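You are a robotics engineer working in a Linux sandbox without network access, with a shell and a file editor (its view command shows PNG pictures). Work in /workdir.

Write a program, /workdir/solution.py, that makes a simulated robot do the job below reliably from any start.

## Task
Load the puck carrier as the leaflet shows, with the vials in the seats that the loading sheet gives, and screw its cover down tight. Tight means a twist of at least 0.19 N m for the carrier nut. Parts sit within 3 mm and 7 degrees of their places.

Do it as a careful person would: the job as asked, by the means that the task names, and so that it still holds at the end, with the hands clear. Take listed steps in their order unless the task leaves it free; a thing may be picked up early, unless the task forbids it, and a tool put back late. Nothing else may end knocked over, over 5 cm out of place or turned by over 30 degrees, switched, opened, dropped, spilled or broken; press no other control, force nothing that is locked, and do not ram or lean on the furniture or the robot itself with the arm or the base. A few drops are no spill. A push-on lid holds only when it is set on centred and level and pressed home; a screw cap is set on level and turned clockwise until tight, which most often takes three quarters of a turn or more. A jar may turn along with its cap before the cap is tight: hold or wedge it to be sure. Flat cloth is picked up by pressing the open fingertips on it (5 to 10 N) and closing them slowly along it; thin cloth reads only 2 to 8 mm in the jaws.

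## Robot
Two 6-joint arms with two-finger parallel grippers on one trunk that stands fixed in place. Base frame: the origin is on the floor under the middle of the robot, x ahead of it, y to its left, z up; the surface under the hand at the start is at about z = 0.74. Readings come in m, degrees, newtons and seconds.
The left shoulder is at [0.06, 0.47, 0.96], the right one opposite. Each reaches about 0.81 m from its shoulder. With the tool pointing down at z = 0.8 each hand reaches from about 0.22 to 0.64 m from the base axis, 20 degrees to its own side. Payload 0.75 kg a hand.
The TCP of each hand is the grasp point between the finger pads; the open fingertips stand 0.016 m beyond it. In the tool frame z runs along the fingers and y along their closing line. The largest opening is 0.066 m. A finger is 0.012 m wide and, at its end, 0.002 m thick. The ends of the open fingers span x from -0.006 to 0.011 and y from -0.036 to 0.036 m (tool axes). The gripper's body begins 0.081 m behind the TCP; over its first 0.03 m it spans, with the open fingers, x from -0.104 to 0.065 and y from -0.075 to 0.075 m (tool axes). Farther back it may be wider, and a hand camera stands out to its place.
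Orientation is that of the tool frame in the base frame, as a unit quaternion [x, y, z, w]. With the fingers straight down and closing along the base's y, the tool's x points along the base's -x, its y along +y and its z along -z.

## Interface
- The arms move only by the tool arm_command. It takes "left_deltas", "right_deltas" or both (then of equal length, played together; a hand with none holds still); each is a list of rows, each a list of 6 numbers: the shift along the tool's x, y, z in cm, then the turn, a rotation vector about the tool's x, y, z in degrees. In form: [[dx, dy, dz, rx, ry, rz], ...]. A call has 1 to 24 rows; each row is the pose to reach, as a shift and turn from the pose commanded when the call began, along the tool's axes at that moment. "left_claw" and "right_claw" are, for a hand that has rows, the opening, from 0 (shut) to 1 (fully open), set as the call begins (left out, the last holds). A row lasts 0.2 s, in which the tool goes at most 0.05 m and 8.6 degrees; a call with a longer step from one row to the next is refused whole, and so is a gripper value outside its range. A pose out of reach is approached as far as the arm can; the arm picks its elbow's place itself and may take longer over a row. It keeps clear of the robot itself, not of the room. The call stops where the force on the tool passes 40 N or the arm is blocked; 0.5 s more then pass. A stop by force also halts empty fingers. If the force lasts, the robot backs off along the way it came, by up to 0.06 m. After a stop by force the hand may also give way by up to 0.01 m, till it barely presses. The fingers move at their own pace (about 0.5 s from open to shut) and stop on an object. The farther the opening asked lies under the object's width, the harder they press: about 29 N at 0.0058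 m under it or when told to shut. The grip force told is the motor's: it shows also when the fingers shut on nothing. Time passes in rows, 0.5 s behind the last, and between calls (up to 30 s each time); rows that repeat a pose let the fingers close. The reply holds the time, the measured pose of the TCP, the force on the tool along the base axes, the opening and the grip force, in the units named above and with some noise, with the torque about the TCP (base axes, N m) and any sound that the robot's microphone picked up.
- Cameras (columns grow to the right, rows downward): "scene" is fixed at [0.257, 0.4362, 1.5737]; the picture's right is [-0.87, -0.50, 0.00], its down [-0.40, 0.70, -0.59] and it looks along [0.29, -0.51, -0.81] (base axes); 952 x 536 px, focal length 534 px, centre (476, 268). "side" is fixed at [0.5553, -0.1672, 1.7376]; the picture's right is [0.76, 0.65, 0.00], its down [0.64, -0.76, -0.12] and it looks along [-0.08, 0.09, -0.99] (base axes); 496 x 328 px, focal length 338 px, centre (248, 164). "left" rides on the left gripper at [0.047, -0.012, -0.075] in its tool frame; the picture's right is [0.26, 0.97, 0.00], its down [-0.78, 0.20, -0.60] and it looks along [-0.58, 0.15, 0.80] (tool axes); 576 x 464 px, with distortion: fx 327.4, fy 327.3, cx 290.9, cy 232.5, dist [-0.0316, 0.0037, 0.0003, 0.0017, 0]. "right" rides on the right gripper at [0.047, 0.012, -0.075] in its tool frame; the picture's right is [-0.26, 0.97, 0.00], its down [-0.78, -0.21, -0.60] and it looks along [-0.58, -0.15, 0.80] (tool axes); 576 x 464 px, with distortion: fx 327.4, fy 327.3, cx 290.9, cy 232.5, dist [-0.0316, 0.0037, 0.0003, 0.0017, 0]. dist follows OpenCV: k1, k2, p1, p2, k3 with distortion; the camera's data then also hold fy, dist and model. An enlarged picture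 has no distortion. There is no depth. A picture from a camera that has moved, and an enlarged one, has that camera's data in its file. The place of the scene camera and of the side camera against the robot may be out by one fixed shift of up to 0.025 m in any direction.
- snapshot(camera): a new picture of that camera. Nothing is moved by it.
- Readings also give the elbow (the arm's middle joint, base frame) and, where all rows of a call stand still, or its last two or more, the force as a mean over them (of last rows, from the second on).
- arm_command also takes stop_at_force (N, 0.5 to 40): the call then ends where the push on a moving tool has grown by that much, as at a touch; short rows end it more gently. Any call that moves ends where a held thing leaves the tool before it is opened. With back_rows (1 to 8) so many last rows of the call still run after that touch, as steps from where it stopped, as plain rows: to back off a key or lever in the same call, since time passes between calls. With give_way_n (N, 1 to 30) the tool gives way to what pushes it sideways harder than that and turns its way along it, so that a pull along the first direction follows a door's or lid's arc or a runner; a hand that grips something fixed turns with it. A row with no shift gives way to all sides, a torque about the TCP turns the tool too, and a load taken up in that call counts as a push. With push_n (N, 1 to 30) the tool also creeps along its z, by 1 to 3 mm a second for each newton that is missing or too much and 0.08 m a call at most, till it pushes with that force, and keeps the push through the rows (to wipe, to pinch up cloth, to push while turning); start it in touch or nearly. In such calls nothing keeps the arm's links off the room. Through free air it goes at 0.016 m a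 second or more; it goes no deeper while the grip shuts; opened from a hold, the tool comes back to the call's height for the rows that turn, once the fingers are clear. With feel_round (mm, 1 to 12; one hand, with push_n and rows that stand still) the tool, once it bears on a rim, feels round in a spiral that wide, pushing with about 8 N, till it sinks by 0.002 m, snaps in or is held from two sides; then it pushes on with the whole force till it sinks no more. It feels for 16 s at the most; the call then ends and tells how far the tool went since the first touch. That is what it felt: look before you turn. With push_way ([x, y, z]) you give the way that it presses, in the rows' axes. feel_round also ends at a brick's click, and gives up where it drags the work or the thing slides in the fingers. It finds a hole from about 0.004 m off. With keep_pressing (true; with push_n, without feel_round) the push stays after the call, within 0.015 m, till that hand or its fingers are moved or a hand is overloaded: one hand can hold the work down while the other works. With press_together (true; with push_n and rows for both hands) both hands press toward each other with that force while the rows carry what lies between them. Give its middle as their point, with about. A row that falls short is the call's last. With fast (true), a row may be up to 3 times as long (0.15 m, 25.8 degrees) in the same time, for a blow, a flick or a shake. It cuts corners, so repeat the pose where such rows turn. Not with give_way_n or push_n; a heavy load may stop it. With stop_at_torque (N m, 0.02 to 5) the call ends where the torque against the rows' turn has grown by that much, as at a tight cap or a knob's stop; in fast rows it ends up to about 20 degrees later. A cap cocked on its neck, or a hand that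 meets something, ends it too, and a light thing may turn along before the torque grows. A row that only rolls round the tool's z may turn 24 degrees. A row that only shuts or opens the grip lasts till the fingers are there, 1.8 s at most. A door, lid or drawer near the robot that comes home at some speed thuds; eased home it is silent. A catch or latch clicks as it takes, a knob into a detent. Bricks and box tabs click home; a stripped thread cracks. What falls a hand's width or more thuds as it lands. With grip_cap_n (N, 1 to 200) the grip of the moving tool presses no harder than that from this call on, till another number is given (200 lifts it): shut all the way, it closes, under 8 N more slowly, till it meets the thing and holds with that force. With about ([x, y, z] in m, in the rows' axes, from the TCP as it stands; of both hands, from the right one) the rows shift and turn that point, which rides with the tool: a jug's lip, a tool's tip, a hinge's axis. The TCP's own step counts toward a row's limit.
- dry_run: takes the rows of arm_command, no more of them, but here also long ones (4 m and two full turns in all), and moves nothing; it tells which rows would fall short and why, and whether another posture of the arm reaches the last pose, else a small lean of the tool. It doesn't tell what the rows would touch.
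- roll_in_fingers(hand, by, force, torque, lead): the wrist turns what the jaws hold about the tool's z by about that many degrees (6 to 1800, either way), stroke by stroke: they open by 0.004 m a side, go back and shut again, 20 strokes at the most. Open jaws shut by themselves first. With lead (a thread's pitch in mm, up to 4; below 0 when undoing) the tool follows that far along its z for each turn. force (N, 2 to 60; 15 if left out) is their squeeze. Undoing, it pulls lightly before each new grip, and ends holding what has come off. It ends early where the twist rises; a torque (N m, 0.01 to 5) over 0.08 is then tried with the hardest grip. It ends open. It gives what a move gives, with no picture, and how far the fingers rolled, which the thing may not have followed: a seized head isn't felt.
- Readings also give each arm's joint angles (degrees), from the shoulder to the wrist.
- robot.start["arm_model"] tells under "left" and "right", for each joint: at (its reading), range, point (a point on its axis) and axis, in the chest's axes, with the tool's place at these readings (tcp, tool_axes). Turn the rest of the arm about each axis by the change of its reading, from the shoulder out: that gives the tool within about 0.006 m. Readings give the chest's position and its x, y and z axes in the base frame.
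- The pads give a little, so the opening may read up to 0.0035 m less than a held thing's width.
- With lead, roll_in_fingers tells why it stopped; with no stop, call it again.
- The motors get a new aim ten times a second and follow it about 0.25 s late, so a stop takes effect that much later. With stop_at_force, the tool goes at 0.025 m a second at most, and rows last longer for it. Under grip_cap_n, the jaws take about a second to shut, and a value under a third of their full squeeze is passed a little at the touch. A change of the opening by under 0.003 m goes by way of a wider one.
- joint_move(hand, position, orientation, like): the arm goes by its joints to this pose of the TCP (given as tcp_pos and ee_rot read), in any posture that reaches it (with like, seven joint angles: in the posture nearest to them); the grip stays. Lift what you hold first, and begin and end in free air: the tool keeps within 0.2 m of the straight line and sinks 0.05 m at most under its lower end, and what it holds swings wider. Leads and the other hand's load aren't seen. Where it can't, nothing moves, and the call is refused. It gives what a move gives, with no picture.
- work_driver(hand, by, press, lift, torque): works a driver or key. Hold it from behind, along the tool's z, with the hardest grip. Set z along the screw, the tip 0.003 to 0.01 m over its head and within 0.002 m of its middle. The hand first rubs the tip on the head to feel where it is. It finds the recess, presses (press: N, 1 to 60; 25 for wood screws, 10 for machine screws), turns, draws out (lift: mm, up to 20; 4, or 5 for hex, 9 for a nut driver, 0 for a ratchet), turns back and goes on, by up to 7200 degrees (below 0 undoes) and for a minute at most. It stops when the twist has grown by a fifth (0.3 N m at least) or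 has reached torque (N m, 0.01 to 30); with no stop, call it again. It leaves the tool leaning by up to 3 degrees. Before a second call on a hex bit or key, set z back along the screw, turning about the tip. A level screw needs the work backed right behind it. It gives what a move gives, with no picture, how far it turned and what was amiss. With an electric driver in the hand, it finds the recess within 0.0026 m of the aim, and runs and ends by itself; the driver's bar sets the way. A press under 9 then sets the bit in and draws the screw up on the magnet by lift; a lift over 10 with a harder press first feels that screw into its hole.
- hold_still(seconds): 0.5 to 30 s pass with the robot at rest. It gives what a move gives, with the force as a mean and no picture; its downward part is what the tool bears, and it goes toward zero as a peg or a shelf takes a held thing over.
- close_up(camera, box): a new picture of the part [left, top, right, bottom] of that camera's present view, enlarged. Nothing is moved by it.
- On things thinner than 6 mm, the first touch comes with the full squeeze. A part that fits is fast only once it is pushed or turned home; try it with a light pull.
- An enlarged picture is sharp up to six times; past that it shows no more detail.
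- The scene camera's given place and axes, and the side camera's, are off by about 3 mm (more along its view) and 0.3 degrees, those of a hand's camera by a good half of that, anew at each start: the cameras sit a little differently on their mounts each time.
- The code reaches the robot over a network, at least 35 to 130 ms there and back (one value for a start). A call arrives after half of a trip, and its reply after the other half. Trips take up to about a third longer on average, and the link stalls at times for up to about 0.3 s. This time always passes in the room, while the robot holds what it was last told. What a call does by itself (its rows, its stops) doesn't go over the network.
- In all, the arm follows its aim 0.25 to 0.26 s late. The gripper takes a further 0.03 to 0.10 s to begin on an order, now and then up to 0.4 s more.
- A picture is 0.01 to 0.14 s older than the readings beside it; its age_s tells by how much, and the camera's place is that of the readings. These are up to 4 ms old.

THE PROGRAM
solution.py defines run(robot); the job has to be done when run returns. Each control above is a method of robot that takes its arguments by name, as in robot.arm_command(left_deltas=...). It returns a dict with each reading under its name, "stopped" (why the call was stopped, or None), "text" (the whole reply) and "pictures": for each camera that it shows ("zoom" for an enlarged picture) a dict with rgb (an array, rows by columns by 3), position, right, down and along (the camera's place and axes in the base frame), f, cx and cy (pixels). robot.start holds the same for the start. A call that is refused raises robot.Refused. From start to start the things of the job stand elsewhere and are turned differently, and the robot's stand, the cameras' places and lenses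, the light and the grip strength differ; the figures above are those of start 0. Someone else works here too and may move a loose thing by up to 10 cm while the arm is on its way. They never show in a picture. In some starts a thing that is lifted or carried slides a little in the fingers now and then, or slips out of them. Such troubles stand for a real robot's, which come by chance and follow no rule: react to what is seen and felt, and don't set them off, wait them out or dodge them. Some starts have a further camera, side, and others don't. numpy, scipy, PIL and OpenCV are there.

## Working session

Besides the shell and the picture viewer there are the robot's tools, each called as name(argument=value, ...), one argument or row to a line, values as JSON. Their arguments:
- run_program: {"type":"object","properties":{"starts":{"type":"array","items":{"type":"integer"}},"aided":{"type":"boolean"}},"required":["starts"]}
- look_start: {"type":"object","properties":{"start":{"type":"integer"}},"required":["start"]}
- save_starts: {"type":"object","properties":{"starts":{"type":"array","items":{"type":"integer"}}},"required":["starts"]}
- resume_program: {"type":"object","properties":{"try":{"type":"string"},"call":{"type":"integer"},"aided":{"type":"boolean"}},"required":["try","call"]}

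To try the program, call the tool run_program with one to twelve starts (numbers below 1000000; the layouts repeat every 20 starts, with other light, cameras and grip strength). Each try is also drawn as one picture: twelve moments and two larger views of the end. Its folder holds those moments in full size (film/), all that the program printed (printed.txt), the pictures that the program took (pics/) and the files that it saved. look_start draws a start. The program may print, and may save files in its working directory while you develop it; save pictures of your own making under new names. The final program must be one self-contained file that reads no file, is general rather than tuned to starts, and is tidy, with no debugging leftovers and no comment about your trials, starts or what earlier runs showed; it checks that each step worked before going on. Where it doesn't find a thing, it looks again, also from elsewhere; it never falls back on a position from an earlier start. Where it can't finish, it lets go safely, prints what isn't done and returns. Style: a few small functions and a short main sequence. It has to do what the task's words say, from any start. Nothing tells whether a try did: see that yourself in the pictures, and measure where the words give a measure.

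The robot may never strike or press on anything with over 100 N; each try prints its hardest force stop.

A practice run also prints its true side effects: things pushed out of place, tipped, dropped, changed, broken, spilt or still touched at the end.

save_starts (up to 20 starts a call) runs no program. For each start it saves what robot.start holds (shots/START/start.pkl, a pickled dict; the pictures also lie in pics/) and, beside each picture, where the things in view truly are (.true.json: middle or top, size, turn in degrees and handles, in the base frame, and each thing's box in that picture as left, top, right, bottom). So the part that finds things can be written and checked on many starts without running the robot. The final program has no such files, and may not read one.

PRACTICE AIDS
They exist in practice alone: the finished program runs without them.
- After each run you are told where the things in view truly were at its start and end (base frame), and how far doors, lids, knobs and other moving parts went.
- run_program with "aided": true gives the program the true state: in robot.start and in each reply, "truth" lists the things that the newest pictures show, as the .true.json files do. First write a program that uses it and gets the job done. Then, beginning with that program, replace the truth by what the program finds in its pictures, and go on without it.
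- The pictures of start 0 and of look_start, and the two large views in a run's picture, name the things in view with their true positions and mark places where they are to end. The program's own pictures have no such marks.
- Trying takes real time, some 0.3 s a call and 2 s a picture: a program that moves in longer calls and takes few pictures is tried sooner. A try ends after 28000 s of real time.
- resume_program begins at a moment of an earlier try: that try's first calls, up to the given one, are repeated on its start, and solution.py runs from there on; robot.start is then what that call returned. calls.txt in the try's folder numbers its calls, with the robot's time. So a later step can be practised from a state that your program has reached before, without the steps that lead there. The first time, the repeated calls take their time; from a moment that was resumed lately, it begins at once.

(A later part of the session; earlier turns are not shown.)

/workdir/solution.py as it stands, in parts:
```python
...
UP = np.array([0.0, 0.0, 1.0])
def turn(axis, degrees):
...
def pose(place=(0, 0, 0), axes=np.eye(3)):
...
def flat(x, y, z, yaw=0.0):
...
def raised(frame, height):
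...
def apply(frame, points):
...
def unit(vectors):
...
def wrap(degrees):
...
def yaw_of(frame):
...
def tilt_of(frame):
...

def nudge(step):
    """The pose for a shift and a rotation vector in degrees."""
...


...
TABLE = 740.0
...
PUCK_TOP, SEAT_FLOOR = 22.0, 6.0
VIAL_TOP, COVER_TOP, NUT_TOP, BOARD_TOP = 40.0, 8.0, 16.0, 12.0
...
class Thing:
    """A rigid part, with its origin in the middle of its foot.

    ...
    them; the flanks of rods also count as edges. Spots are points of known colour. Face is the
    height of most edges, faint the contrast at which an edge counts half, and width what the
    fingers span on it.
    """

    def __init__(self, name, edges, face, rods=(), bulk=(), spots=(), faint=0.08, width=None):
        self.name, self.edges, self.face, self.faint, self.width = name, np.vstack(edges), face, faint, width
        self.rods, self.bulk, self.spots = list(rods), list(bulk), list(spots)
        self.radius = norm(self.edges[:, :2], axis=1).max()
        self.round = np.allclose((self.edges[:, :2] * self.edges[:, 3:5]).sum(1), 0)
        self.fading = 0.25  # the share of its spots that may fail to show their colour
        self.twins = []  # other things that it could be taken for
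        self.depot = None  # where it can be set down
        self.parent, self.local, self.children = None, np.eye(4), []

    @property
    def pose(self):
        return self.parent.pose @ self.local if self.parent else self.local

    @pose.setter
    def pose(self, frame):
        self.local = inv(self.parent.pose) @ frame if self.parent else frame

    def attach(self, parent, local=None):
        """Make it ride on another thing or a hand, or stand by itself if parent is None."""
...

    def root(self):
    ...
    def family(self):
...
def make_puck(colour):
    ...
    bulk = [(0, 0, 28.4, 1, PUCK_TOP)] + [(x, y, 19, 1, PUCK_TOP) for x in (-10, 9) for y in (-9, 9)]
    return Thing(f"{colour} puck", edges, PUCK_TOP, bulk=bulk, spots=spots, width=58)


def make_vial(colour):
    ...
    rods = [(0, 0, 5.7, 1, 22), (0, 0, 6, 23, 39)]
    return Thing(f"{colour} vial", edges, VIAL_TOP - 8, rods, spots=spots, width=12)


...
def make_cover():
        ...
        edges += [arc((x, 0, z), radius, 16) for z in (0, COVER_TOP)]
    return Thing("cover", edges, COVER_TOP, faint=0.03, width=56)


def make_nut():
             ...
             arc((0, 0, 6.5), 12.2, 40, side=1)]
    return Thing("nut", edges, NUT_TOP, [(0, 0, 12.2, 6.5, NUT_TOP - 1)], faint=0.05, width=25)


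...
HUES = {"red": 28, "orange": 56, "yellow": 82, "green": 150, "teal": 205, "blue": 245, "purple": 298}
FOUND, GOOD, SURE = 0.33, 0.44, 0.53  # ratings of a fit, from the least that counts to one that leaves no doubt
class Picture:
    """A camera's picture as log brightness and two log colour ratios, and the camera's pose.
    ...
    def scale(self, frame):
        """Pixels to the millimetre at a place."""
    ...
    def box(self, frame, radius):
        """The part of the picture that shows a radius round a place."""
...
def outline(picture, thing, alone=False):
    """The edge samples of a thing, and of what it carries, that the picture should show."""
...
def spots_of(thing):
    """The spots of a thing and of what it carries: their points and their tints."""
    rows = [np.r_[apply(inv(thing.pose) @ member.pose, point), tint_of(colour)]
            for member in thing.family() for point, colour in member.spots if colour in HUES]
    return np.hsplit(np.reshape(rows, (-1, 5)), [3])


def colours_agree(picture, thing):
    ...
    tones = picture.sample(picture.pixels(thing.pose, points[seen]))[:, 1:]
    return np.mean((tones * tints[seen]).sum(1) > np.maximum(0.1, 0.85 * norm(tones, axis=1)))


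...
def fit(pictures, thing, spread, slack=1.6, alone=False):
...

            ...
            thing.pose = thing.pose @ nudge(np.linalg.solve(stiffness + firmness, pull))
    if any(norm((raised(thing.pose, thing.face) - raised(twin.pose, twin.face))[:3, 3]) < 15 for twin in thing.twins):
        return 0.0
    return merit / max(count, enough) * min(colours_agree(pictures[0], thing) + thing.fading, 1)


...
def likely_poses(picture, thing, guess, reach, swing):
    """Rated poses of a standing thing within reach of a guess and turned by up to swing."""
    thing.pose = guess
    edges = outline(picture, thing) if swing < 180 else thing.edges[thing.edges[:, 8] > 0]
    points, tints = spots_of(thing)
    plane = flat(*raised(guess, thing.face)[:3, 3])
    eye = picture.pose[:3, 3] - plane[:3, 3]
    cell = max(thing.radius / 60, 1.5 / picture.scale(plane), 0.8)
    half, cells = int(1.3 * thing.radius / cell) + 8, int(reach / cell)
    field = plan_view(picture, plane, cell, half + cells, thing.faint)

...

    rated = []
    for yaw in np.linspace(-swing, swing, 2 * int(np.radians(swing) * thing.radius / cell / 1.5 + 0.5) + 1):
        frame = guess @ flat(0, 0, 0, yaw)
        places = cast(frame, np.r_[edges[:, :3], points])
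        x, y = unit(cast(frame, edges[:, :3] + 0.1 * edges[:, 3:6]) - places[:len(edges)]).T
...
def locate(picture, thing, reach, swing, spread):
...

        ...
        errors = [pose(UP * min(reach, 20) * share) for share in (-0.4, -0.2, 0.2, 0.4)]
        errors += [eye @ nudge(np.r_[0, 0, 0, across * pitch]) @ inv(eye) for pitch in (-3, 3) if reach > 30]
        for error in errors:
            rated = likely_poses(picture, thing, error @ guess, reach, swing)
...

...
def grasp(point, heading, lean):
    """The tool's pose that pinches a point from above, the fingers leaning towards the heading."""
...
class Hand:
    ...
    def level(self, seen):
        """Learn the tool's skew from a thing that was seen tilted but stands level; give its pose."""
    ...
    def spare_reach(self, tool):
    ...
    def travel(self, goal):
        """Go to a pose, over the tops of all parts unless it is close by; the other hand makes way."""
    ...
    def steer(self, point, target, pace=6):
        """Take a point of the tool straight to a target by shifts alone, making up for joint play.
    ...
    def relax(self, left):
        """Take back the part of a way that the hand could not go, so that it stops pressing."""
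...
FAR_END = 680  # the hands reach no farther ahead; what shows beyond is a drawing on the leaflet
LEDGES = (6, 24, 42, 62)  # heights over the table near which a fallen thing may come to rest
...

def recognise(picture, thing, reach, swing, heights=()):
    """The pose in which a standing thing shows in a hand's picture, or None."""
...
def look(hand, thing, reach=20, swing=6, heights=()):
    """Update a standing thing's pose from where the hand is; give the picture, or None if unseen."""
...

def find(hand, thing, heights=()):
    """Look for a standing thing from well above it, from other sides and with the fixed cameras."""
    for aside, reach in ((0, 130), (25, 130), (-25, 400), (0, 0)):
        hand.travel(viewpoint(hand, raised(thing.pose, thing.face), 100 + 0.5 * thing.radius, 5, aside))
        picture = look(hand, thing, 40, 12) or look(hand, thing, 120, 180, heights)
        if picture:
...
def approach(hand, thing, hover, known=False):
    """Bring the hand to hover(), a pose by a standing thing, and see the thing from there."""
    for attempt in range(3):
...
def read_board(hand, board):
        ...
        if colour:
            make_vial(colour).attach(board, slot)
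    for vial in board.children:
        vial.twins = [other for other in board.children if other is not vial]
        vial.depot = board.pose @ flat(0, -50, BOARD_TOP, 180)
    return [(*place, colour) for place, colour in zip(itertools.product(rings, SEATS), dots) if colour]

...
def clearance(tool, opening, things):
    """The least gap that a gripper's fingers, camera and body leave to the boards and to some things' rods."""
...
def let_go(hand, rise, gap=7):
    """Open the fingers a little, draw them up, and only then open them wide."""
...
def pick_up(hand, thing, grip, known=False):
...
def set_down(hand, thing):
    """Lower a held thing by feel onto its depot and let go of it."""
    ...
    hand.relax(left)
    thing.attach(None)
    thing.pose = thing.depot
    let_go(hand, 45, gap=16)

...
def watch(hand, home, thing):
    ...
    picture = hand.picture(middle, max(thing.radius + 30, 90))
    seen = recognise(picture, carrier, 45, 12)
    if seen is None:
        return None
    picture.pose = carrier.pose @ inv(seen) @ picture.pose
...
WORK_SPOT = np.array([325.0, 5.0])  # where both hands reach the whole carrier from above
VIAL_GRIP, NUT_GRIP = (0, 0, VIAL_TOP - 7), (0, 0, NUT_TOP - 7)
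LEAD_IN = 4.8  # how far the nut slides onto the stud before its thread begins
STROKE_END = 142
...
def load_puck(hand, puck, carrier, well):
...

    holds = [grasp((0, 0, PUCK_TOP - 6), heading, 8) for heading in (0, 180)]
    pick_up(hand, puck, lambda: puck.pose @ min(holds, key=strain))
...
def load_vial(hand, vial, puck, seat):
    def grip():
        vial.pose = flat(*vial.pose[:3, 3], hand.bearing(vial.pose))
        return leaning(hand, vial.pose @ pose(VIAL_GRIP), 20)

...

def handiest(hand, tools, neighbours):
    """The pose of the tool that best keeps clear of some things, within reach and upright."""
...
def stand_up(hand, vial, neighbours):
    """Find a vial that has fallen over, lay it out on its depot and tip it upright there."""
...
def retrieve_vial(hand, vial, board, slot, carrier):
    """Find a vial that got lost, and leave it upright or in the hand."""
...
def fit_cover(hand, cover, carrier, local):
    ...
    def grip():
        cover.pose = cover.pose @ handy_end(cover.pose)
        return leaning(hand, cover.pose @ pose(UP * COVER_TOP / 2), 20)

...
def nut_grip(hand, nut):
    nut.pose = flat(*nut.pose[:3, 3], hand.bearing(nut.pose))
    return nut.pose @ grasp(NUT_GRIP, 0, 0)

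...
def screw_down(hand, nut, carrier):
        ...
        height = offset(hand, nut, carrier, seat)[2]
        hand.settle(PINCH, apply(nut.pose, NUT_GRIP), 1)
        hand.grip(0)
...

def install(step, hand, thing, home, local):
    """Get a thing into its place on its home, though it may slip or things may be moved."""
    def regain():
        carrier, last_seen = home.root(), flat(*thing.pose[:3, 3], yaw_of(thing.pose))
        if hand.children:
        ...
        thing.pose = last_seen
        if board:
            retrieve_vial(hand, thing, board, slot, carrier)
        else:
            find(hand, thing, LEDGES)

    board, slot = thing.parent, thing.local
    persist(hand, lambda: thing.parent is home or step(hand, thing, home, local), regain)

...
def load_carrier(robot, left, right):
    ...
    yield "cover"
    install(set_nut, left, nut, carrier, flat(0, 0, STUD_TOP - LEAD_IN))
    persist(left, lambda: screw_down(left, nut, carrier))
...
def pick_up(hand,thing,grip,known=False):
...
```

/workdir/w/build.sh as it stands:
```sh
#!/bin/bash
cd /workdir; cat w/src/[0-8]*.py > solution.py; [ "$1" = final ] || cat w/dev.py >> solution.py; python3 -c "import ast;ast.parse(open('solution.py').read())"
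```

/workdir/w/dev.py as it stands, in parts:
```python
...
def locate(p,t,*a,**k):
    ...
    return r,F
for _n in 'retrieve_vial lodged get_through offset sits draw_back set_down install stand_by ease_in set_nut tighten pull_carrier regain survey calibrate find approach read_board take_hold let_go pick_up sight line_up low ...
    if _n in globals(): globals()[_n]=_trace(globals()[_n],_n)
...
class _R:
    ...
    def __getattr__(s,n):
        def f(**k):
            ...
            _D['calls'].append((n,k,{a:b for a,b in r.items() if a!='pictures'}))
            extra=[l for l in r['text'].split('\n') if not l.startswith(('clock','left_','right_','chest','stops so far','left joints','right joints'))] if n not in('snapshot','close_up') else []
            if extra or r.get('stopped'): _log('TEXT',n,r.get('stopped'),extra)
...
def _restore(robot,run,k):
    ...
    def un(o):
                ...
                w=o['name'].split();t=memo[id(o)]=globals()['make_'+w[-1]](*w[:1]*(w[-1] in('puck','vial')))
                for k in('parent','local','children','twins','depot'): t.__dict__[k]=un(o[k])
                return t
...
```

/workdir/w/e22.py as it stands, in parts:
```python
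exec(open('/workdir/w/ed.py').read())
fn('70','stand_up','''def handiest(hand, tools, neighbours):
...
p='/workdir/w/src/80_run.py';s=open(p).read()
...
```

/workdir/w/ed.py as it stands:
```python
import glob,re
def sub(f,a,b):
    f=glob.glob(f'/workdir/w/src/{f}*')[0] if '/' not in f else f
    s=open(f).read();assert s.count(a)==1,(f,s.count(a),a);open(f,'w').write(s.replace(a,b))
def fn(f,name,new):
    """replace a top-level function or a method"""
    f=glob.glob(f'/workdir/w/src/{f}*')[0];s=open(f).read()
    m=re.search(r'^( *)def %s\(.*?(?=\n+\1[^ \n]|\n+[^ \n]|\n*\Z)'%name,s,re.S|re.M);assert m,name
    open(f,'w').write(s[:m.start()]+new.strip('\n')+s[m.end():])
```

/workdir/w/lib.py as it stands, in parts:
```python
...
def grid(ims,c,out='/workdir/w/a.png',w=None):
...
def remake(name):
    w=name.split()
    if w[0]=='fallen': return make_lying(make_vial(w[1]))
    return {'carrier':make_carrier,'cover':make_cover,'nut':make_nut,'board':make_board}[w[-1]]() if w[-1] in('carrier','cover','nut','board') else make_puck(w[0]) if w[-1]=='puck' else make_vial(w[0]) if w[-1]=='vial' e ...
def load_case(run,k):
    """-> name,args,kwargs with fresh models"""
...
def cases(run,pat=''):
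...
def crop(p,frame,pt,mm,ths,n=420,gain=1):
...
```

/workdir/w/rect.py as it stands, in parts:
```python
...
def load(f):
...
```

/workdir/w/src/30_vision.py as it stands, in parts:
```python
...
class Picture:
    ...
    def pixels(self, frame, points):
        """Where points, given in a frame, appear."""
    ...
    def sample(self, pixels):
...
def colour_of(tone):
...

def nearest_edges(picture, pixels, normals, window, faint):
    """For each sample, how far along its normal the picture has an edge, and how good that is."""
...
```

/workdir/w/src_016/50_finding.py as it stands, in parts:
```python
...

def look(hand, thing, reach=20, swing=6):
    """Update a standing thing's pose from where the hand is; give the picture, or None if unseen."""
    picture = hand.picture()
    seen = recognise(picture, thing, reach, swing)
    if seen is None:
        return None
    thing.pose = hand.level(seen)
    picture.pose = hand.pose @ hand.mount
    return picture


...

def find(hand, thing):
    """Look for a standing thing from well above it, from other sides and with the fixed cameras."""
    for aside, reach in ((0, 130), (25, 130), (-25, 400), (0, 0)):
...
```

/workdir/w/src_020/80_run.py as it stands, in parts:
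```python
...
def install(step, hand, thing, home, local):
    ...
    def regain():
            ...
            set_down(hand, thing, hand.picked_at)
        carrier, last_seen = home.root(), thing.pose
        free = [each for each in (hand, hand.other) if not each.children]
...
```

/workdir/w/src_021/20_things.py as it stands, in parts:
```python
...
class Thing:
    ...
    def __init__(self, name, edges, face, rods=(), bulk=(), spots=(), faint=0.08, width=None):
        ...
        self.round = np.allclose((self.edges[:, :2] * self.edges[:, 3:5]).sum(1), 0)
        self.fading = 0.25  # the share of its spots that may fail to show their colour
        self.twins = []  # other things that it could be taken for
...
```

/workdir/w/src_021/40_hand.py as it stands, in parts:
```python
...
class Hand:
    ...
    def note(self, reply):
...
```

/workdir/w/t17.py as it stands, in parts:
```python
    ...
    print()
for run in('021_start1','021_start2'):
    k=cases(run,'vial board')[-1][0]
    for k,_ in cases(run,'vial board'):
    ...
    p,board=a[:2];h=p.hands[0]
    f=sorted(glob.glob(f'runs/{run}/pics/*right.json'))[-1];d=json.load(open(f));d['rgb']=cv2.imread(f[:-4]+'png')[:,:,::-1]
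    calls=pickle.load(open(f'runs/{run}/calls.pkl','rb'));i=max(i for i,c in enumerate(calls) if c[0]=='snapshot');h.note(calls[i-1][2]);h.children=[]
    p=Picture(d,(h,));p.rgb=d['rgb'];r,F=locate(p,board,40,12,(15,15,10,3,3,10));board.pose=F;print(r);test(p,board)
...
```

View /workdir/w/a.png

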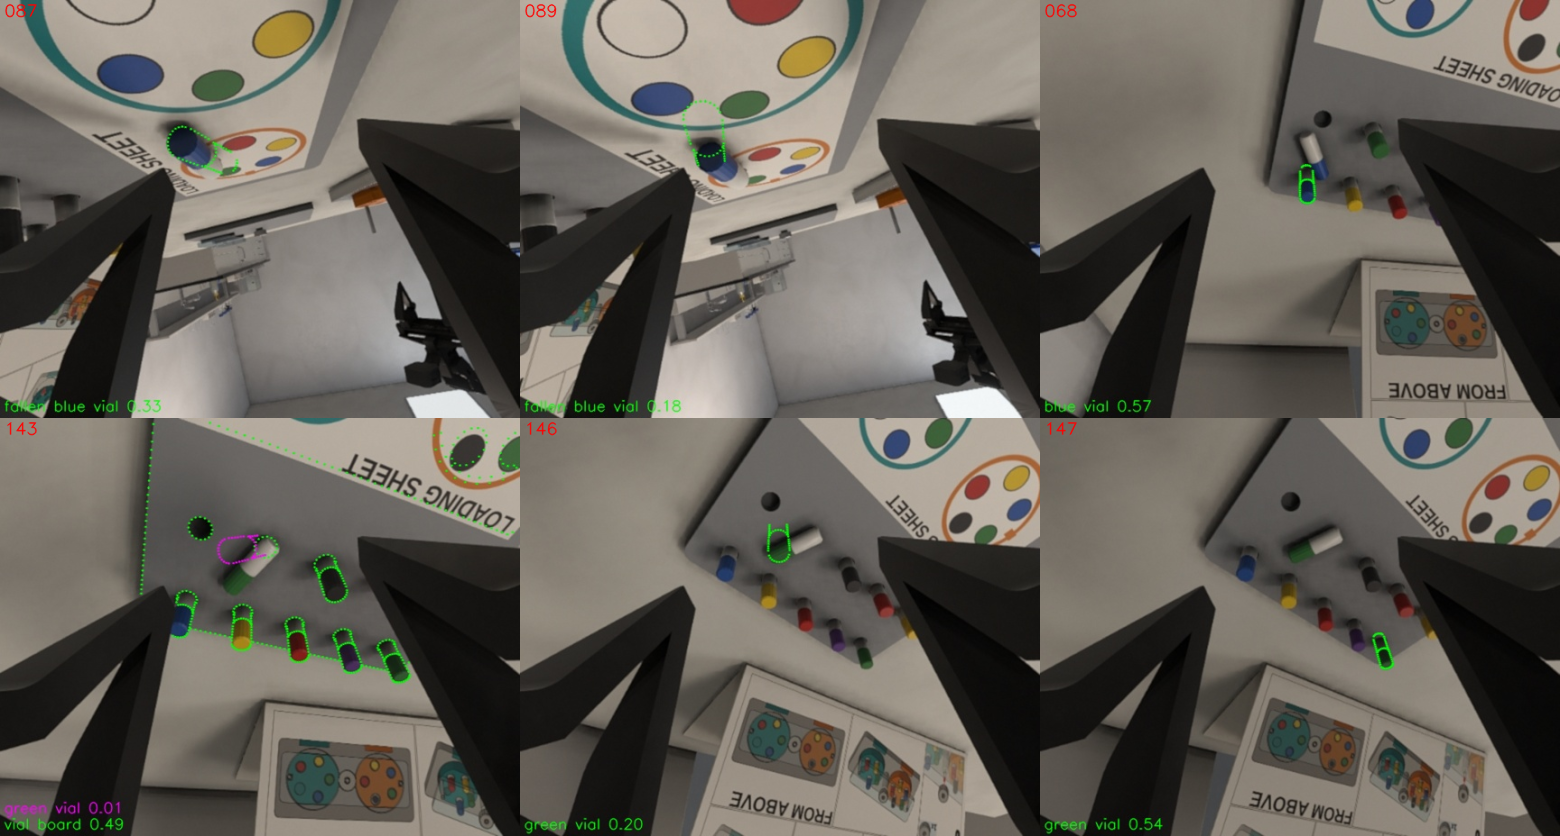

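```bash
cd /workdir && cp -r w/src w/src_023 && cat > w/e24.py <<'EOF'
exec(open('/workdir/w/ed.py').read())
import re
def rm(f,name):
    f=glob.glob(f'/workdir/w/src/{f}*')[0];s=open(f).read()
    s2=re.sub(r'^def %s\(.*?\n\n\n'%name,'',s,flags=re.S|re.M,count=1);assert s2!=s,name;open(f,'w').write(s2)
rm('20','make_lying')
sub('20','''    height of most edges, faint the contrast at which an edge counts half, and width what the
    fingers span on it.
    """

    def __init__(self, name, edges, face, rods=(), bulk=(), spots=(), faint=0.08, width=None):
        self.name, self.edges, self.face, self.faint, self.width = name, np.vstack(edges), face, faint, width
        self.rods, self.bulk, self.spots = list(rods), list(bulk), list(spots)
''','''    height of most edges, and faint the contrast at which an edge counts half. The fingers span its
    width at the height of its waist. After a fall it rests at one of its tilts.
    """

    def __init__(self, name, edges, face, rods=(), bulk=(), spots=(), faint=0.08, width=0, waist=0, tilts=(0,)):
        self.name, self.edges, self.face, self.faint = name, np.vstack(edges), face, faint
        self.rods, self.bulk, self.spots = list(rods), list(bulk), list(spots)
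        self.width, self.waist, self.tilts = width, UP * waist, tilts
''')
sub('20','''        self.twins = []  # other things that it could be taken for
''','''        self.lost, self.twins = False, []  # twins are things that it could be taken for
''')
sub('20','''    def attach(self''','''    @property
    def crown(self):
        """A level frame in the middle of its face."""
        return pose(apply(self.pose, UP * self.face))

    def attach(self''')
sub('20','spots=spots, width=58)','spots=spots, width=58, waist=PUCK_TOP - 6)')
sub('20','''    return Thing(f"{colour} vial", edges, VIAL_TOP - 8, rods, spots=spots, width=12)''','''    return Thing(f"{colour} vial", edges, VIAL_TOP - 8, rods, spots=spots, width=12, waist=VIAL_TOP - 7,
                 tilts=(0, 35, 90))''')
sub('20','faint=0.03, width=56)','faint=0.03, width=56, waist=COVER_TOP / 2)')
sub('20','''    return Thing("nut", edges, NUT_TOP, [(0, 0, 12.2, 6.5, NUT_TOP - 1)], faint=0.05, width=25)''','''    rods = [(0, 0, 12.2, 6.5, NUT_TOP - 1)]
    return Thing("nut", edges, NUT_TOP, rods, faint=0.05, width=25, waist=NUT_TOP - 7, tilts=(0, 25, 45))''')
sub('10','''def nudge(''','''def toppled(frame):
    return tilt_of(frame) > 15


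def nudge(''')
sub('30','''            for member in thing.family() for point, colour in member.spots if colour in HUES]''','''            for member in thing.family() for point, colour in member.spots]''')
sub('30','''    return np.mean((tones * tints[seen]).sum(1) > np.maximum(0.1, 0.85 * norm(tones, axis=1)))''','''    strengths, tints = norm(tones, axis=1), tints[seen]
    return np.where(tints.any(axis=1), (tones * tints).sum(1) > np.maximum(0.1, 0.85 * strengths), strengths < 0.25).mean()''')
sub('30','''    if any(norm((raised(thing.pose, thing.face) - raised(twin.pose, twin.face))[:3, 3]) < 15 for twin in thing.twins):
        return 0.0
''','''    ray = unit((thing.crown - pictures[0].pose)[:3, 3])
    if not thing.parent and any(norm(np.cross((twin.crown - thing.crown)[:3, 3], ray)) < 14 for twin in thing.twins):
        return 0.0
''')
sub('30','''    """Rated poses of a standing thing within reach of a guess and turned by up to swing."""
    thing.pose = guess
    edges = outline(picture, thing) if swing < 180 else thing.edges[thing.edges[:, 8] > 0]
    points, tints = spots_of(thing)
    plane = flat(*raised(guess, thing.face)[:3, 3])
    eye = picture.pose[:3, 3] - plane[:3, 3]
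    cell = max(thing.radius / 60, 1.5 / picture.scale(plane), 0.8)
    half, cells = int(1.3 * thing.radius / cell) + 8, int(reach / cell)
''','''    """Rated poses of a thing within reach of a guess and turned by up to swing."""
    thing.pose, fallen = guess, thing.round and toppled(guess)
    size, swing = (thing.face, swing) if fallen else (thing.radius, swing * (not thing.round))
    edges = outline(picture, thing) if swing < 180 else thing.edges[thing.edges[:, 8] > 0]
    (points, tints), plane = spots_of(thing), thing.crown
    eye = picture.pose[:3, 3] - plane[:3, 3]
    cell = max(size / 60, 1.5 / picture.scale(plane), 0.8)
    half, cells = int(1.3 * size / cell) + 8, int(reach / cell)
''')
sub('30','''np.radians(swing) * thing.radius / cell / 1.5 + 0.5) + 1):
        frame = guess @ flat(0, 0, 0, yaw)
''','''np.radians(swing) * (size + thing.radius) / cell / 3 + 0.5) + 1):
        thing.pose = frame = plane @ flat(0, 0, 0, yaw) @ inv(plane) @ guess
        edges = outline(picture, thing) if fallen else edges
''')
sub('30','''for pitch in (-3, 3) if reach > 30]''','''for pitch in (-3, 3)
                   if reach > 30 and not thing.round]''')
# finding
fn('50','survey','''def resting_poses(thing):
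    """Poses in which a thing may have come to rest under its last place."""
    postures = [pose(axes=turn("y", -tilt)) @ pose(-UP * thing.face) for tilt in thing.tilts]
    postures = [raised(posture, -apply(posture, thing.edges[:, :3])[:, 2].min()) for posture in postures]
    ground = flat(*thing.crown[:2, 3], TABLE, yaw_of(thing.pose))
    return [raised(ground, height) @ posture for height in LEDGES for posture in postures]


def search(picture, thing, reach, swing):
    """The best rating and pose of a resting thing; one that is lost may rest at any height and tilt."""
    last, results = thing.pose, []
    for guess in resting_poses(thing) if thing.lost else [last]:
        thing.pose, tilt = guess, 5 if toppled(guess) else thing.radius / 50
        spread = (15, 15, 10, tilt, tilt) if picture.hands else (20, 20, 8, 0.3, 0.3)
        results.append(locate(picture, thing, reach, swing, (*spread, 0.1 if thing.round else 10)))
        if results[-1][0] > SURE + 0.05:
            break
    thing.pose = last
    return max(results, key=lambda result: result[0])


def survey(robot, thing, reach):
    """Search round a thing's last place with the fixed cameras, for a hand to have a closer look."""
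    best, found = 0.8 * FOUND, thing.pose
    for camera in sorted({"scene", "side"} & set(robot.start["pictures"])):
        whole = Picture(robot.start["pictures"][camera])
        reply = robot.close_up(camera=camera, box=whole.box(thing.pose, reach + thing.radius))
        rating, seen = search(Picture(reply["pictures"]["zoom"]), thing, reach, 180)
        if rating > best and seen[0, 3] < FAR_END:
            best, found = rating, seen if thing.lost else flat(*seen[:2, 3], thing.pose[2, 3], yaw_of(seen))
        if best > GOOD and not thing.lost:
            break
    thing.pose = found
''')
rm('50','recognise')
fn('50','look','''def look(hand, thing, reach=20, swing=6):
    """Update a resting thing's pose from where the hand is; give the picture, or None if unseen."""
    picture = hand.picture()
    rating, seen = search(picture, thing, reach, swing)
    if rating < (FOUND if thing.radius > 10 else GOOD):  # the few edges of a slim thing may fit by chance
        return None
    thing.pose, thing.lost = seen if thing.round else hand.level(seen), False
    picture.pose = hand.pose @ hand.mount
    return picture
''')
sub('50','''def find(hand, thing, heights=()):
    """Look for a standing thing''','''def find(hand, thing):
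    """Look for a resting thing''')
sub('50','raised(thing.pose, thing.face), 100','thing.crown, 100')
sub('50','look(hand, thing, 40, 12) or look(hand, thing, 120, 180, heights)','not thing.lost and look(hand, thing, 40, 12) or look(hand, thing, 120, 180)')
sub('50','a pose by a standing thing','a pose by a resting thing')
sub('50','''            make_vial(colour).attach(board, slot)
    for vial in board.children:
        vial.twins = [other for other in board.children if other is not vial]
        vial.depot = board.pose @ flat(0, -50, BOARD_TOP, 180)
''','''            vial = make_vial(colour)
            vial.attach(board, slot)
            vial.depot = board.pose @ flat(0, -50, BOARD_TOP, 180)
''')
sub('60','''    seen = recognise(picture, carrier, 45, 12)
    if seen is None:
''','''    rating, seen = search(picture, carrier, 45, 12)
    if rating < FOUND:
''')
fn('60','set_down','''def set_down(hand, thing, posture=np.eye(4)):
    """Lower a held thing by feel onto its depot and let go of it."""
    foot, place = thing.local[:3, 3], thing.depot @ posture
    hand.travel(raised(place, 25) @ inv(thing.local))
    for _ in range(12):
        left = hand.steer(foot, np.r_[place[:2, 3], thing.pose[2, 3] - 4])
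        if left[2] < -2 and hand.force > 5:
            break
    hand.relax(left)
    thing.attach(None)
    thing.pose = place
    let_go(hand, 45, gap=16)
''')
sub('60','''            thing.attach(None)
            thing.pose = flat(*thing.pose[:2, 3], TABLE + LEDGES[0], yaw_of(thing.pose))
''','''            thing.attach(None)
            thing.pose = resting_poses(thing)[0]
''')
rm('70','handiest');rm('70','lodged');rm('70','retrieve_vial')
fn('70','stand_up','''def stand_up(hand, thing, neighbours):
    """Set a toppled thing upright on its depot; if the first hold is too flat, lay it out and take it anew."""
    def merit(tool):
        return (min(clearance(tool, thing.width + 16, neighbours), 4) + min(hand.spare_reach(tool) - 5, 0)
                + min(120 - abs(hand.swing(tool)), 0) - abs(hand.swing(tool)) / 40 + tilt_of(tool) / 10)

    def grip(shares, headings, leans):
        footward = yaw_of(thing.pose @ pose(axes=turn("y", 90)))
        return max((grasp(apply(thing.pose, thing.waist * share) + UP * (1 + abs(lean) / 12), footward + heading, lean)
                    for share, heading, lean in itertools.product(shares, headings, leans)), key=merit)

    along = (0.6, 1, 0.2) if tilt_of(thing.pose) > 60 else (1,)
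    pick_up(hand, thing, lambda: grip(along, (0, 180), range(-24, 41, 8)), known=True)
    if tilt_of(thing.local) < 125:
        set_down(hand, thing, pose((thing.face, 0, thing.radius), turn("y", -90)))
        pick_up(hand, thing, lambda: grip([0.95], [0], [38]))
    thing.local = thing.local @ flat(0, 0, 0, 180 * (thing.local[2, 0] < 0))
    set_down(hand, thing)
''')
sub('70','VIAL_GRIP, NUT_GRIP = (0, 0, VIAL_TOP - 7), (0, 0, NUT_TOP - 7)\n','')
sub('70','pose(VIAL_GRIP)','pose(vial.waist)')
sub('70','grasp(NUT_GRIP, 0, 0)','grasp(nut.waist, 0, 0)')
sub('70','apply(nut.pose, NUT_GRIP)','apply(nut.pose, nut.waist)')
sub('70','grasp((0, 0, PUCK_TOP - 6), heading, 8)','grasp(puck.waist, heading, 8)')
sub('70','pose(UP * COVER_TOP / 2)','pose(cover.waist)')
sub('80','''        if board:
            retrieve_vial(hand, thing, board, slot, carrier)
        else:
            find(hand, thing, LEDGES)

    board, slot = thing.parent, thing.local
''','''        retrieve(hand, thing, neighbours)

    neighbours = [other for other in thing.root().family() + home.root().family() if other is not thing]
''')
sub('80','''def install(''','''def retrieve(hand, thing, neighbours):
    """Find a thing that may have fallen, and stand it up if it has toppled."""
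    thing.lost, thing.twins = True, [other for other in neighbours if other.name == thing.name]
    find(hand, thing)
    if toppled(thing.pose):
        stand_up(hand, thing, neighbours)


def install(''')
sub('80','carrier, last_seen = home.root(), flat(*thing.pose[:3, 3], yaw_of(thing.pose))','carrier, last_seen = home.root(), thing.pose')
sub('80','''    install(set_nut''','''    nut.depot = flat(*pucks["orange"].depot[:3, 3], -90)
    install(set_nut''')
EOF
python3 w/e24.py && w/build.sh && python3 w/names.py solution.py; sed -i "s/'retrieve_vial lodged get_through/'retrieve get_through/" w/dev.py; python3 - <<'EOF'
exec(open('/workdir/w/lib.py').read())
# check the spin rule: after standing up, the tool should head along the depot's x with the camera side unchanged
for tilt,heading,lean in((90,0,38),(35,0,0),(35,180,0),(35,0,40),(35,180,16),(25,0,8),(35,0,-16)):
    P=pose(axes=turn('y',-tilt));tool=grasp((0,0,0),heading,lean);local=inv(tool)@P
    t=inv(local);print(tilt,heading,lean,'rel',180-tilt_of(local),'heading',wrap(yaw_of(t)+180),'z',t[:3,2],'l11',local[1,1])
EOF
```

```text
undefined set()
unused {'_', 'kw', '_restore', '__getattr__'}
90 0 38 rel 51.99999999999994 heading 0.0 z [-0.79  0.   -0.62] l11 1.0000000000000002
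35 0 0 rel 34.99999999999997 heading 0.0 z [-0.57  0.   -0.82] l11 1.0
35 180 0 rel 35.0 heading -180.0 z [-0.57  0.   -0.82] l11 -1.0
35 0 40 rel 4.999999999999915 heading 0.0 z [ 0.09  0.   -1.  ] l11 1.0000000000000002
35 180 16 rel 50.99999999999997 heading -180.0 z [-0.78  0.   -0.63] l11 -0.9999999999999998
25 0 8 rel 17.0 heading 0.0 z [-0.29  0.   -0.96] l11 1.0000000000000002
35 0 -16 rel 50.99999999999997 heading 0.0 z [-0.78  0.   -0.63] l11 1.0
```

```bash
cd /workdir && cat > w/e25.py <<'EOF'
exec(open('/workdir/w/ed.py').read())
fn('70','stand_up','''def stand_up(hand, thing, neighbours):
    """Set a toppled thing upright on its depot; if the first hold is unfit for that, lay it out and take it anew."""
    def can_right(tool):
        return clearance(thing.depot @ inv(thing.pose) @ tool, 0, []) > 8

    def merit(tool):
        swing = abs(hand.swing(tool))
        return (min(clearance(tool, thing.width + 16, neighbours), 4) + min(hand.spare_reach(tool) - 5, 0)
                + min(120 - swing, 0) - swing / 40 + tilt_of(tool) / 10 + 6 * can_right(tool))

    def grip(shares, leans):
        capward = yaw_of(thing.pose @ pose(axes=turn("y", -90)))
        return max((grasp(apply(thing.pose, thing.waist * share) + UP * (1 + abs(lean) / 15), capward + heading, lean)
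                    for share, heading, lean in itertools.product(shares, (0, 180), leans)), key=merit)

    along = (0.6, 1, 0.2) if tilt_of(thing.pose) > 60 else (1,)
    pick_up(hand, thing, lambda: grip(along, range(-24, 33, 8)), known=True)
    if not can_right(hand.pose):
        set_down(hand, thing, pose((-thing.face, 0, thing.radius), turn("yz", (-90, 180))))
        pick_up(hand, thing, lambda: grip([0.95], [-38]))
    thing.local = thing.local @ flat(0, 0, 0, 180 * (thing.local[1, 1] < 0))
    set_down(hand, thing)
''')
EOF
python3 w/e25.py; cat > w/t19.py <<'EOF'
exec(open('/workdir/w/lib.py').read())
_rm=remake
def remake(n): return make_vial(n.split()[1]) if n.startswith('fallen') else _rm(n)
ims=[]
def go(p,t,twins,reach=120):
    t.lost=True;t.twins=twins;t0=time.time();out=[]
    global locate
    L=locate
    def locate(*a):
        r=L(*a);out.append('%.2f'%r[0]);return r
    r,F=search(p,t,reach,180);locate=L;t.pose=F
    print(t.name,'%.2f'%r,'tilt %.0f'%tilt_of(F),t.crown[:3,3],' '.join(out),'%.0fs'%(time.time()-t0),flush=True)
    ims.append(crop(p,t.pose,(0,0,t.face/2),70,[t],n=260))
for x in sys.argv[1:]:
    if '_' in x: run=x;continue
    n,a,kw=load_case(run,int(x));p,o=a[:2];p=p[0] if isinstance(p,list) else p
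    t=remake(o.name);t.pose=flat(*o.pose[:2,3],746)
    tw=[w for w in o.twins if w.name==t.name]
    go(p,t,tw)
grid(ims,6,os.environ.get('O','/workdir/w/a.png'))
EOF
(O=w/b.png python3 w/t19.py 023_start3 861 880 023_start5 1006 1011 1016 > w/o1.txt 2>&1 &) ; python3 w/t19.py 022_start1 157 022_start2 188 248 511 587 023_start5 186 425 428 284; cat w/o1.txt
```

```text
blue vial 0.74 tilt 86 [ 519.95 -346.1   758.4 ] 0.58 0.15 0.74 9s
blue vial 0.70 tilt 83 [ 574.62 -387.78  760.2 ] 0.05 0.55 0.70 4s
green vial 0.69 tilt 0 [ 578.23 -320.57  781.96] 0.69 1s
red vial 0.67 tilt 0 [ 597.39 -235.09  776.74] 0.67 0s
blue vial 0.68 tilt 90 [ 654.79 -361.32  758.84] 0.33 0.52 0.68 9s
blue vial 0.68 tilt 88 [ 565.47 -347.27  760.69] 0.24 0.48 0.68 10s
green vial 0.72 tilt 37 [ 473.53 -195.76  761.43] 0.31 0.72 2s
green vial 0.67 tilt 44 [ 475.82 -197.98  765.58] 0.14 0.67 2s
blue vial 0.84 tilt 30 [ 441.86 -197.28  775.33] 0.43 0.84 2s
```

```bash
cd /workdir && sleep 100; cat w/o1.txt
```

```text
nut 0.44 tilt 16 [537.06 224.61 771.46] 0.40 0.44 0.40 0.41 0.43 0.37 0.42 0.41 0.33 0.42 0.41 0.30 53s
nut 0.56 tilt 45 [542.87 234.92 766.95] 0.33 0.55 0.55 0.37 0.44 0.56 0.36 0.39 0.44 0.36 0.39 0.11 43s
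```

View /workdir/w/a.png

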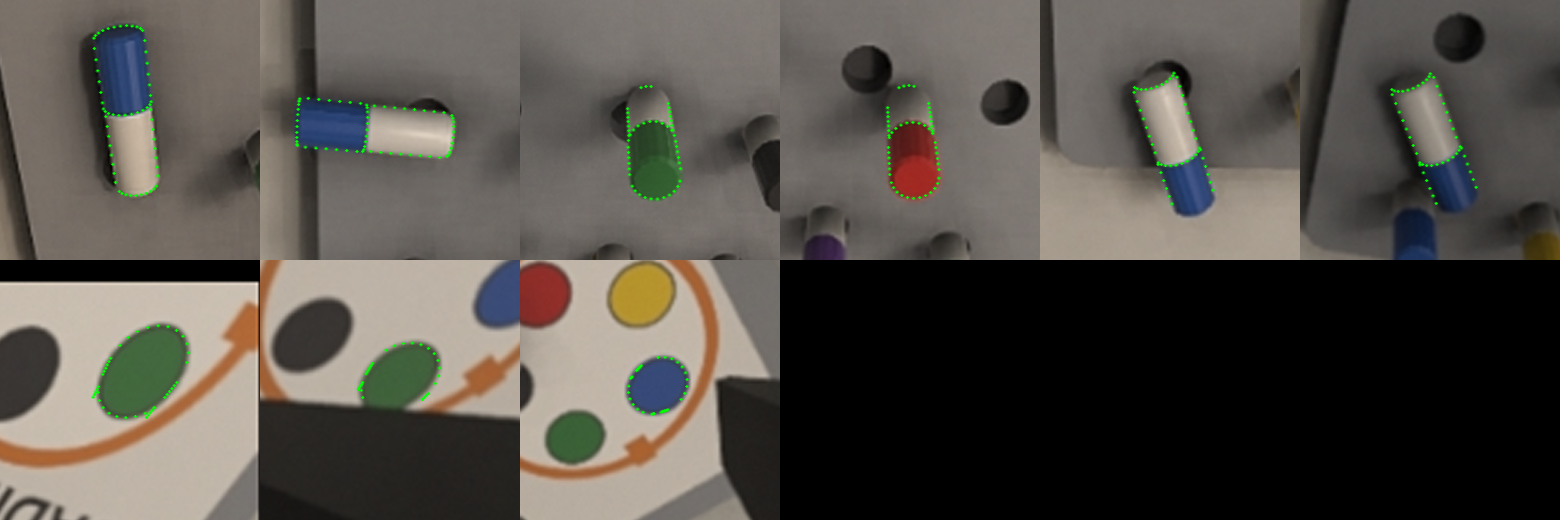

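```bash
cd /workdir && cat w/o1.txt; cat > w/e26.py <<'EOF'
exec(open('/workdir/w/ed.py').read())
sub('20','tilts=(0, 25, 45)','tilts=(0, 40)')
sub('20','''        self.fading =''','''        self.slim = self.face > 3 * self.radius
        self.fading =''')
sub('30','''    ray = unit((thing.crown - pictures[0].pose)[:3, 3])
    if not thing.parent and any(norm(np.cross((twin.crown - thing.crown)[:3, 3], ray)) < 14 for twin in thing.twins):
        return 0.0
''','''    if thing.lost and mistakable(pictures[0], thing):
        return 0.0
''')
sub('30','''def nearest_edges(''','''def mistakable(picture, thing):
    """Whether a thing would show where a twin does, or end on like a dot of the sheet."""
    ray = unit((thing.crown - picture.pose)[:3, 3])
    return (any(norm(np.cross((twin.crown - thing.crown)[:3, 3], ray)) < 14 for twin in thing.twins)
            or thing.slim and abs(ray @ thing.pose[:3, 2]) > 0.97)


def nearest_edges(''')
fn('50','resting_poses','''def resting_poses(thing, height):
    """Poses in which a thing may have come to rest under its last place, so high over the table."""
    ground = flat(*thing.crown[:2, 3], TABLE + height, yaw_of(thing.pose))
    postures = [pose(axes=turn("y", -tilt)) @ pose(-UP * thing.face) for tilt in thing.tilts]
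    return [ground @ raised(posture, -apply(posture, thing.edges[:, :3])[:, 2].min()) for posture in postures]
''')
fn('50','search','''def search(picture, thing, reach, swing):
    """The best rating and pose of a resting thing; one that is lost may rest at any height and tilt."""
    last, results = thing.pose, []
    for guesses in [resting_poses(thing, height) for height in LEDGES] if thing.lost else [[last]]:
        for guess in guesses:
            thing.pose, tilt = guess, 5 if toppled(guess) else thing.radius / 50
            spread = (15, 15, 10, tilt, tilt) if picture.hands else (20, 20, 8, 0.3, 0.3)
            results.append(locate(picture, thing, reach, swing, (*spread, 0.1 if thing.round else 10)))
        if any(rating > SURE for rating, _ in results):
            break
    thing.pose = last
    return max(results, key=lambda result: result[0])
''')
sub('50','(FOUND if thing.radius > 10 else GOOD)','(GOOD if thing.slim else FOUND)')
sub('60','resting_poses(thing)[0]','resting_poses(thing, LEDGES[0])[0]')
EOF
python3 w/e26.py; sed -i "s/for k in('parent','local','children','twins','depot')/for k in('parent','local','children','depot')/" w/dev.py
cat > w/t20.py <<'EOF'
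sys_argv=[];import sys;sys.argv=sys.argv[:1]
src=open('/workdir/w/t19.py').read();exec(src[:src.index('for x in sys.argv')])
import json
for run,names in(('021_start1',('black','yellow')),('021_start2',('red','black'))):
    for k,_ in cases(run,'vial board'):
        n,a,kw=load_case(run,k)
        if len(a[1].children)==10: break
    p,board=a[:2];h=p.hands[0]
    f=sorted(glob.glob(f'runs/{run}/pics/*right.json'))[-1];d=json.load(open(f));d['rgb']=cv2.imread(f[:-4]+'png')[:,:,::-1]
    calls=pickle.load(open(f'runs/{run}/calls.pkl','rb'));i=max(i for i,c in enumerate(calls) if c[0]=='snapshot');h.note(calls[i-1][2]);h.children=[]
    p=Picture(d,(h,));p.rgb=d['rgb'];r,F=locate(p,board,40,12,(15,15,10,3,3,10));board.pose=F
    for nm in names:
        v=[v for v in board.children if v.name.startswith(nm)];t=make_vial(nm);t.pose=v[0].pose;print(t.crown[:3,3]);go(p,t,v[1:])
grid(ims,4,'w/b.png')
EOF
(python3 w/t20.py > w/o1.txt 2>&1 &) ; python3 w/t19.py 022_start1 157 023_start5 425 428 284 023_start3 184 189 305; cat w/o1.txt
```

```text
nut 0.44 tilt 16 [537.06 224.61 771.46] 0.40 0.44 0.40 0.41 0.43 0.37 0.42 0.41 0.33 0.42 0.41 0.30 53s
nut 0.56 tilt 45 [542.87 234.92 766.95] 0.33 0.55 0.55 0.37 0.44 0.56 0.36 0.39 0.44 0.36 0.39 0.11 43s
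nut 0.45 tilt 0 [531.1  208.23 777.07] 0.45 0.44 0.43 0.45 0.43 0.41 0.44 0.44 0.35 0.44 0.43 0.08 52s
blue vial 0.74 tilt 86 [ 519.95 -346.1   758.4 ] 0.58 0.15 0.74 11s
green vial 0.64 tilt 37 [ 474.1  -192.77  757.17] 0.31 0.64 0.61 16s
green vial 0.63 tilt 92 [ 555.53 -320.36  759.74] 0.14 0.46 0.63 13s
blue vial 0.61 tilt 92 [ 463.76 -250.26  753.48] 0.25 0.56 0.61 11s
blue vial 0.44 tilt 26 [ 495.98 -330.84  783.53] 0.03 0.43 0.13 0.03 0.44 0.08 0.02 0.43 0.07 0.03 0.18 0.41 78s
blue vial 0.57 tilt 90 [ 642.17 -311.79  749.83] 0.31 0.00 0.57 3s
blue vial 0.46 tilt 90 [ 624.76 -301.77  786.43] 0.12 0.03 0.13 0.11 0.02 0.28 0.09 0.01 0.46 0.24 0.01 0.44 2s
[ 553.27 -265.64  775.91]
black vial 0.54 tilt 30 [ 462.8  -242.76  784.64] 0.18 0.51 0.38 0.14 0.54 0.37 21s
[ 546.73 -189.92  776.12]
yellow vial 0.53 tilt 0 [ 556.65 -180.71  756.76] 0.53 0.52 0.51 0.50 0.24 0.49 0.44 0.21 0.48 0.26 0.00 0.41 38s
[ 595.54 -252.11  776.06]
red vial 0.61 tilt 43 [ 591.89 -232.48  769.08] 0.14 0.61 0.50 4s
[ 591.69 -289.91  776.12]
black vial 0.56 tilt 0 [ 599.87 -288.27  759.03] 0.56 0.48 0.54 4s
5.25 213.28 747.86] 0.40 0.55 0.53 0.39 0.52 0.49 0.38 0.44 0.48 0.36 0.41 0.44 21s
```

```bash
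cd /workdir && cat > w/e27.py <<'EOF'
exec(open('/workdir/w/ed.py').read())
fn('30','mistakable','''def mistaken(picture, vial):
    """Whether a vial was fitted to a twin, to one of another colour or to a dot of the sheet."""
    ray = unit((vial.crown - picture.pose)[:3, 3])
    cap, foot = picture.sample(picture.pixels(vial.pose, [vial.waist, 5 * UP]))
    return (vial.name != f"{colour_of(cap)} vial" or norm(cap - foot) < 0.3
            or any(norm(np.cross((twin.crown - vial.crown)[:3, 3], ray)) < 14 for twin in vial.twins))
''')
sub('30','thing.lost and mistakable(','thing.lost and thing.slim and mistaken(')
sub('30','''for point, colour in member.spots]''','''for point, colour in member.spots if colour in HUES]''')
sub('30','''    strengths, tints = norm(tones, axis=1), tints[seen]
    return np.where(tints.any(axis=1), (tones * tints).sum(1) > np.maximum(0.1, 0.85 * strengths), strengths < 0.25).mean()''','''    return np.mean((tones * tints[seen]).sum(1) > np.maximum(0.1, 0.85 * norm(tones, axis=1)))''')
EOF
python3 w/e27.py; (python3 w/t20.py > w/o1.txt 2>&1 &) ; python3 w/t19.py 022_start1 157 023_start5 425 428 284 023_start3 184 189 305; cat w/o1.txt; python3 -c "
import cv2,numpy as np
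a=cv2.imread('w/a.png');b=cv2.imread('w/b.png');a[260:,520:]=b;cv2.imwrite('w/a.png',a)"
```

```text
blue vial 0.74 tilt 86 [ 519.95 -346.1   758.4 ] 0.40 0.00 0.74 8s
green vial 0.61 tilt 90 [ 553.38 -322.23  758.48] 0.31 0.51 0.61 8s
green vial 0.63 tilt 92 [ 555.53 -320.36  759.74] 0.00 0.46 0.63 9s
blue vial 0.61 tilt 92 [ 463.76 -250.26  753.48] 0.43 0.56 0.61 9s
blue vial 0.44 tilt 26 [ 495.98 -330.84  783.53] 0.00 0.43 0.00 0.44 0.44 0.00 0.00 0.43 0.00 0.03 0.18 0.00 73s
blue vial 0.31 tilt 0 [ 620.94 -318.86  776.46] 0.31 0.00 0.00 0.00 0.00 0.00 0.00 0.00 0.00 0.00 0.00 0.00 13s
blue vial 0.28 tilt 90 [ 630.11 -339.27  762.44] 0.00 0.00 0.00 0.00 0.00 0.28 0.00 0.00 0.00 0.24 0.00 0.00 2s
[ 553.27 -265.64  775.91]
black vial 0.54 tilt 30 [ 462.8  -242.76  784.64] 0.00 0.51 0.00 0.00 0.54 0.00 11s
[ 546.73 -189.92  776.12]
yellow vial 0.53 tilt 0 [ 556.65 -180.71  756.76] 0.53 0.48 0.51 0.50 0.00 0.49 0.44 0.50 0.48 0.26 0.47 0.41 24s
[ 595.54 -252.11  776.06]
red vial 0.61 tilt 43 [ 591.89 -232.48  769.08] 0.00 0.61 0.50 4s
[ 591.69 -289.91  776.12]
black vial 0.56 tilt 0 [ 599.87 -288.27  759.03] 0.56 0.48 0.54 4s
```

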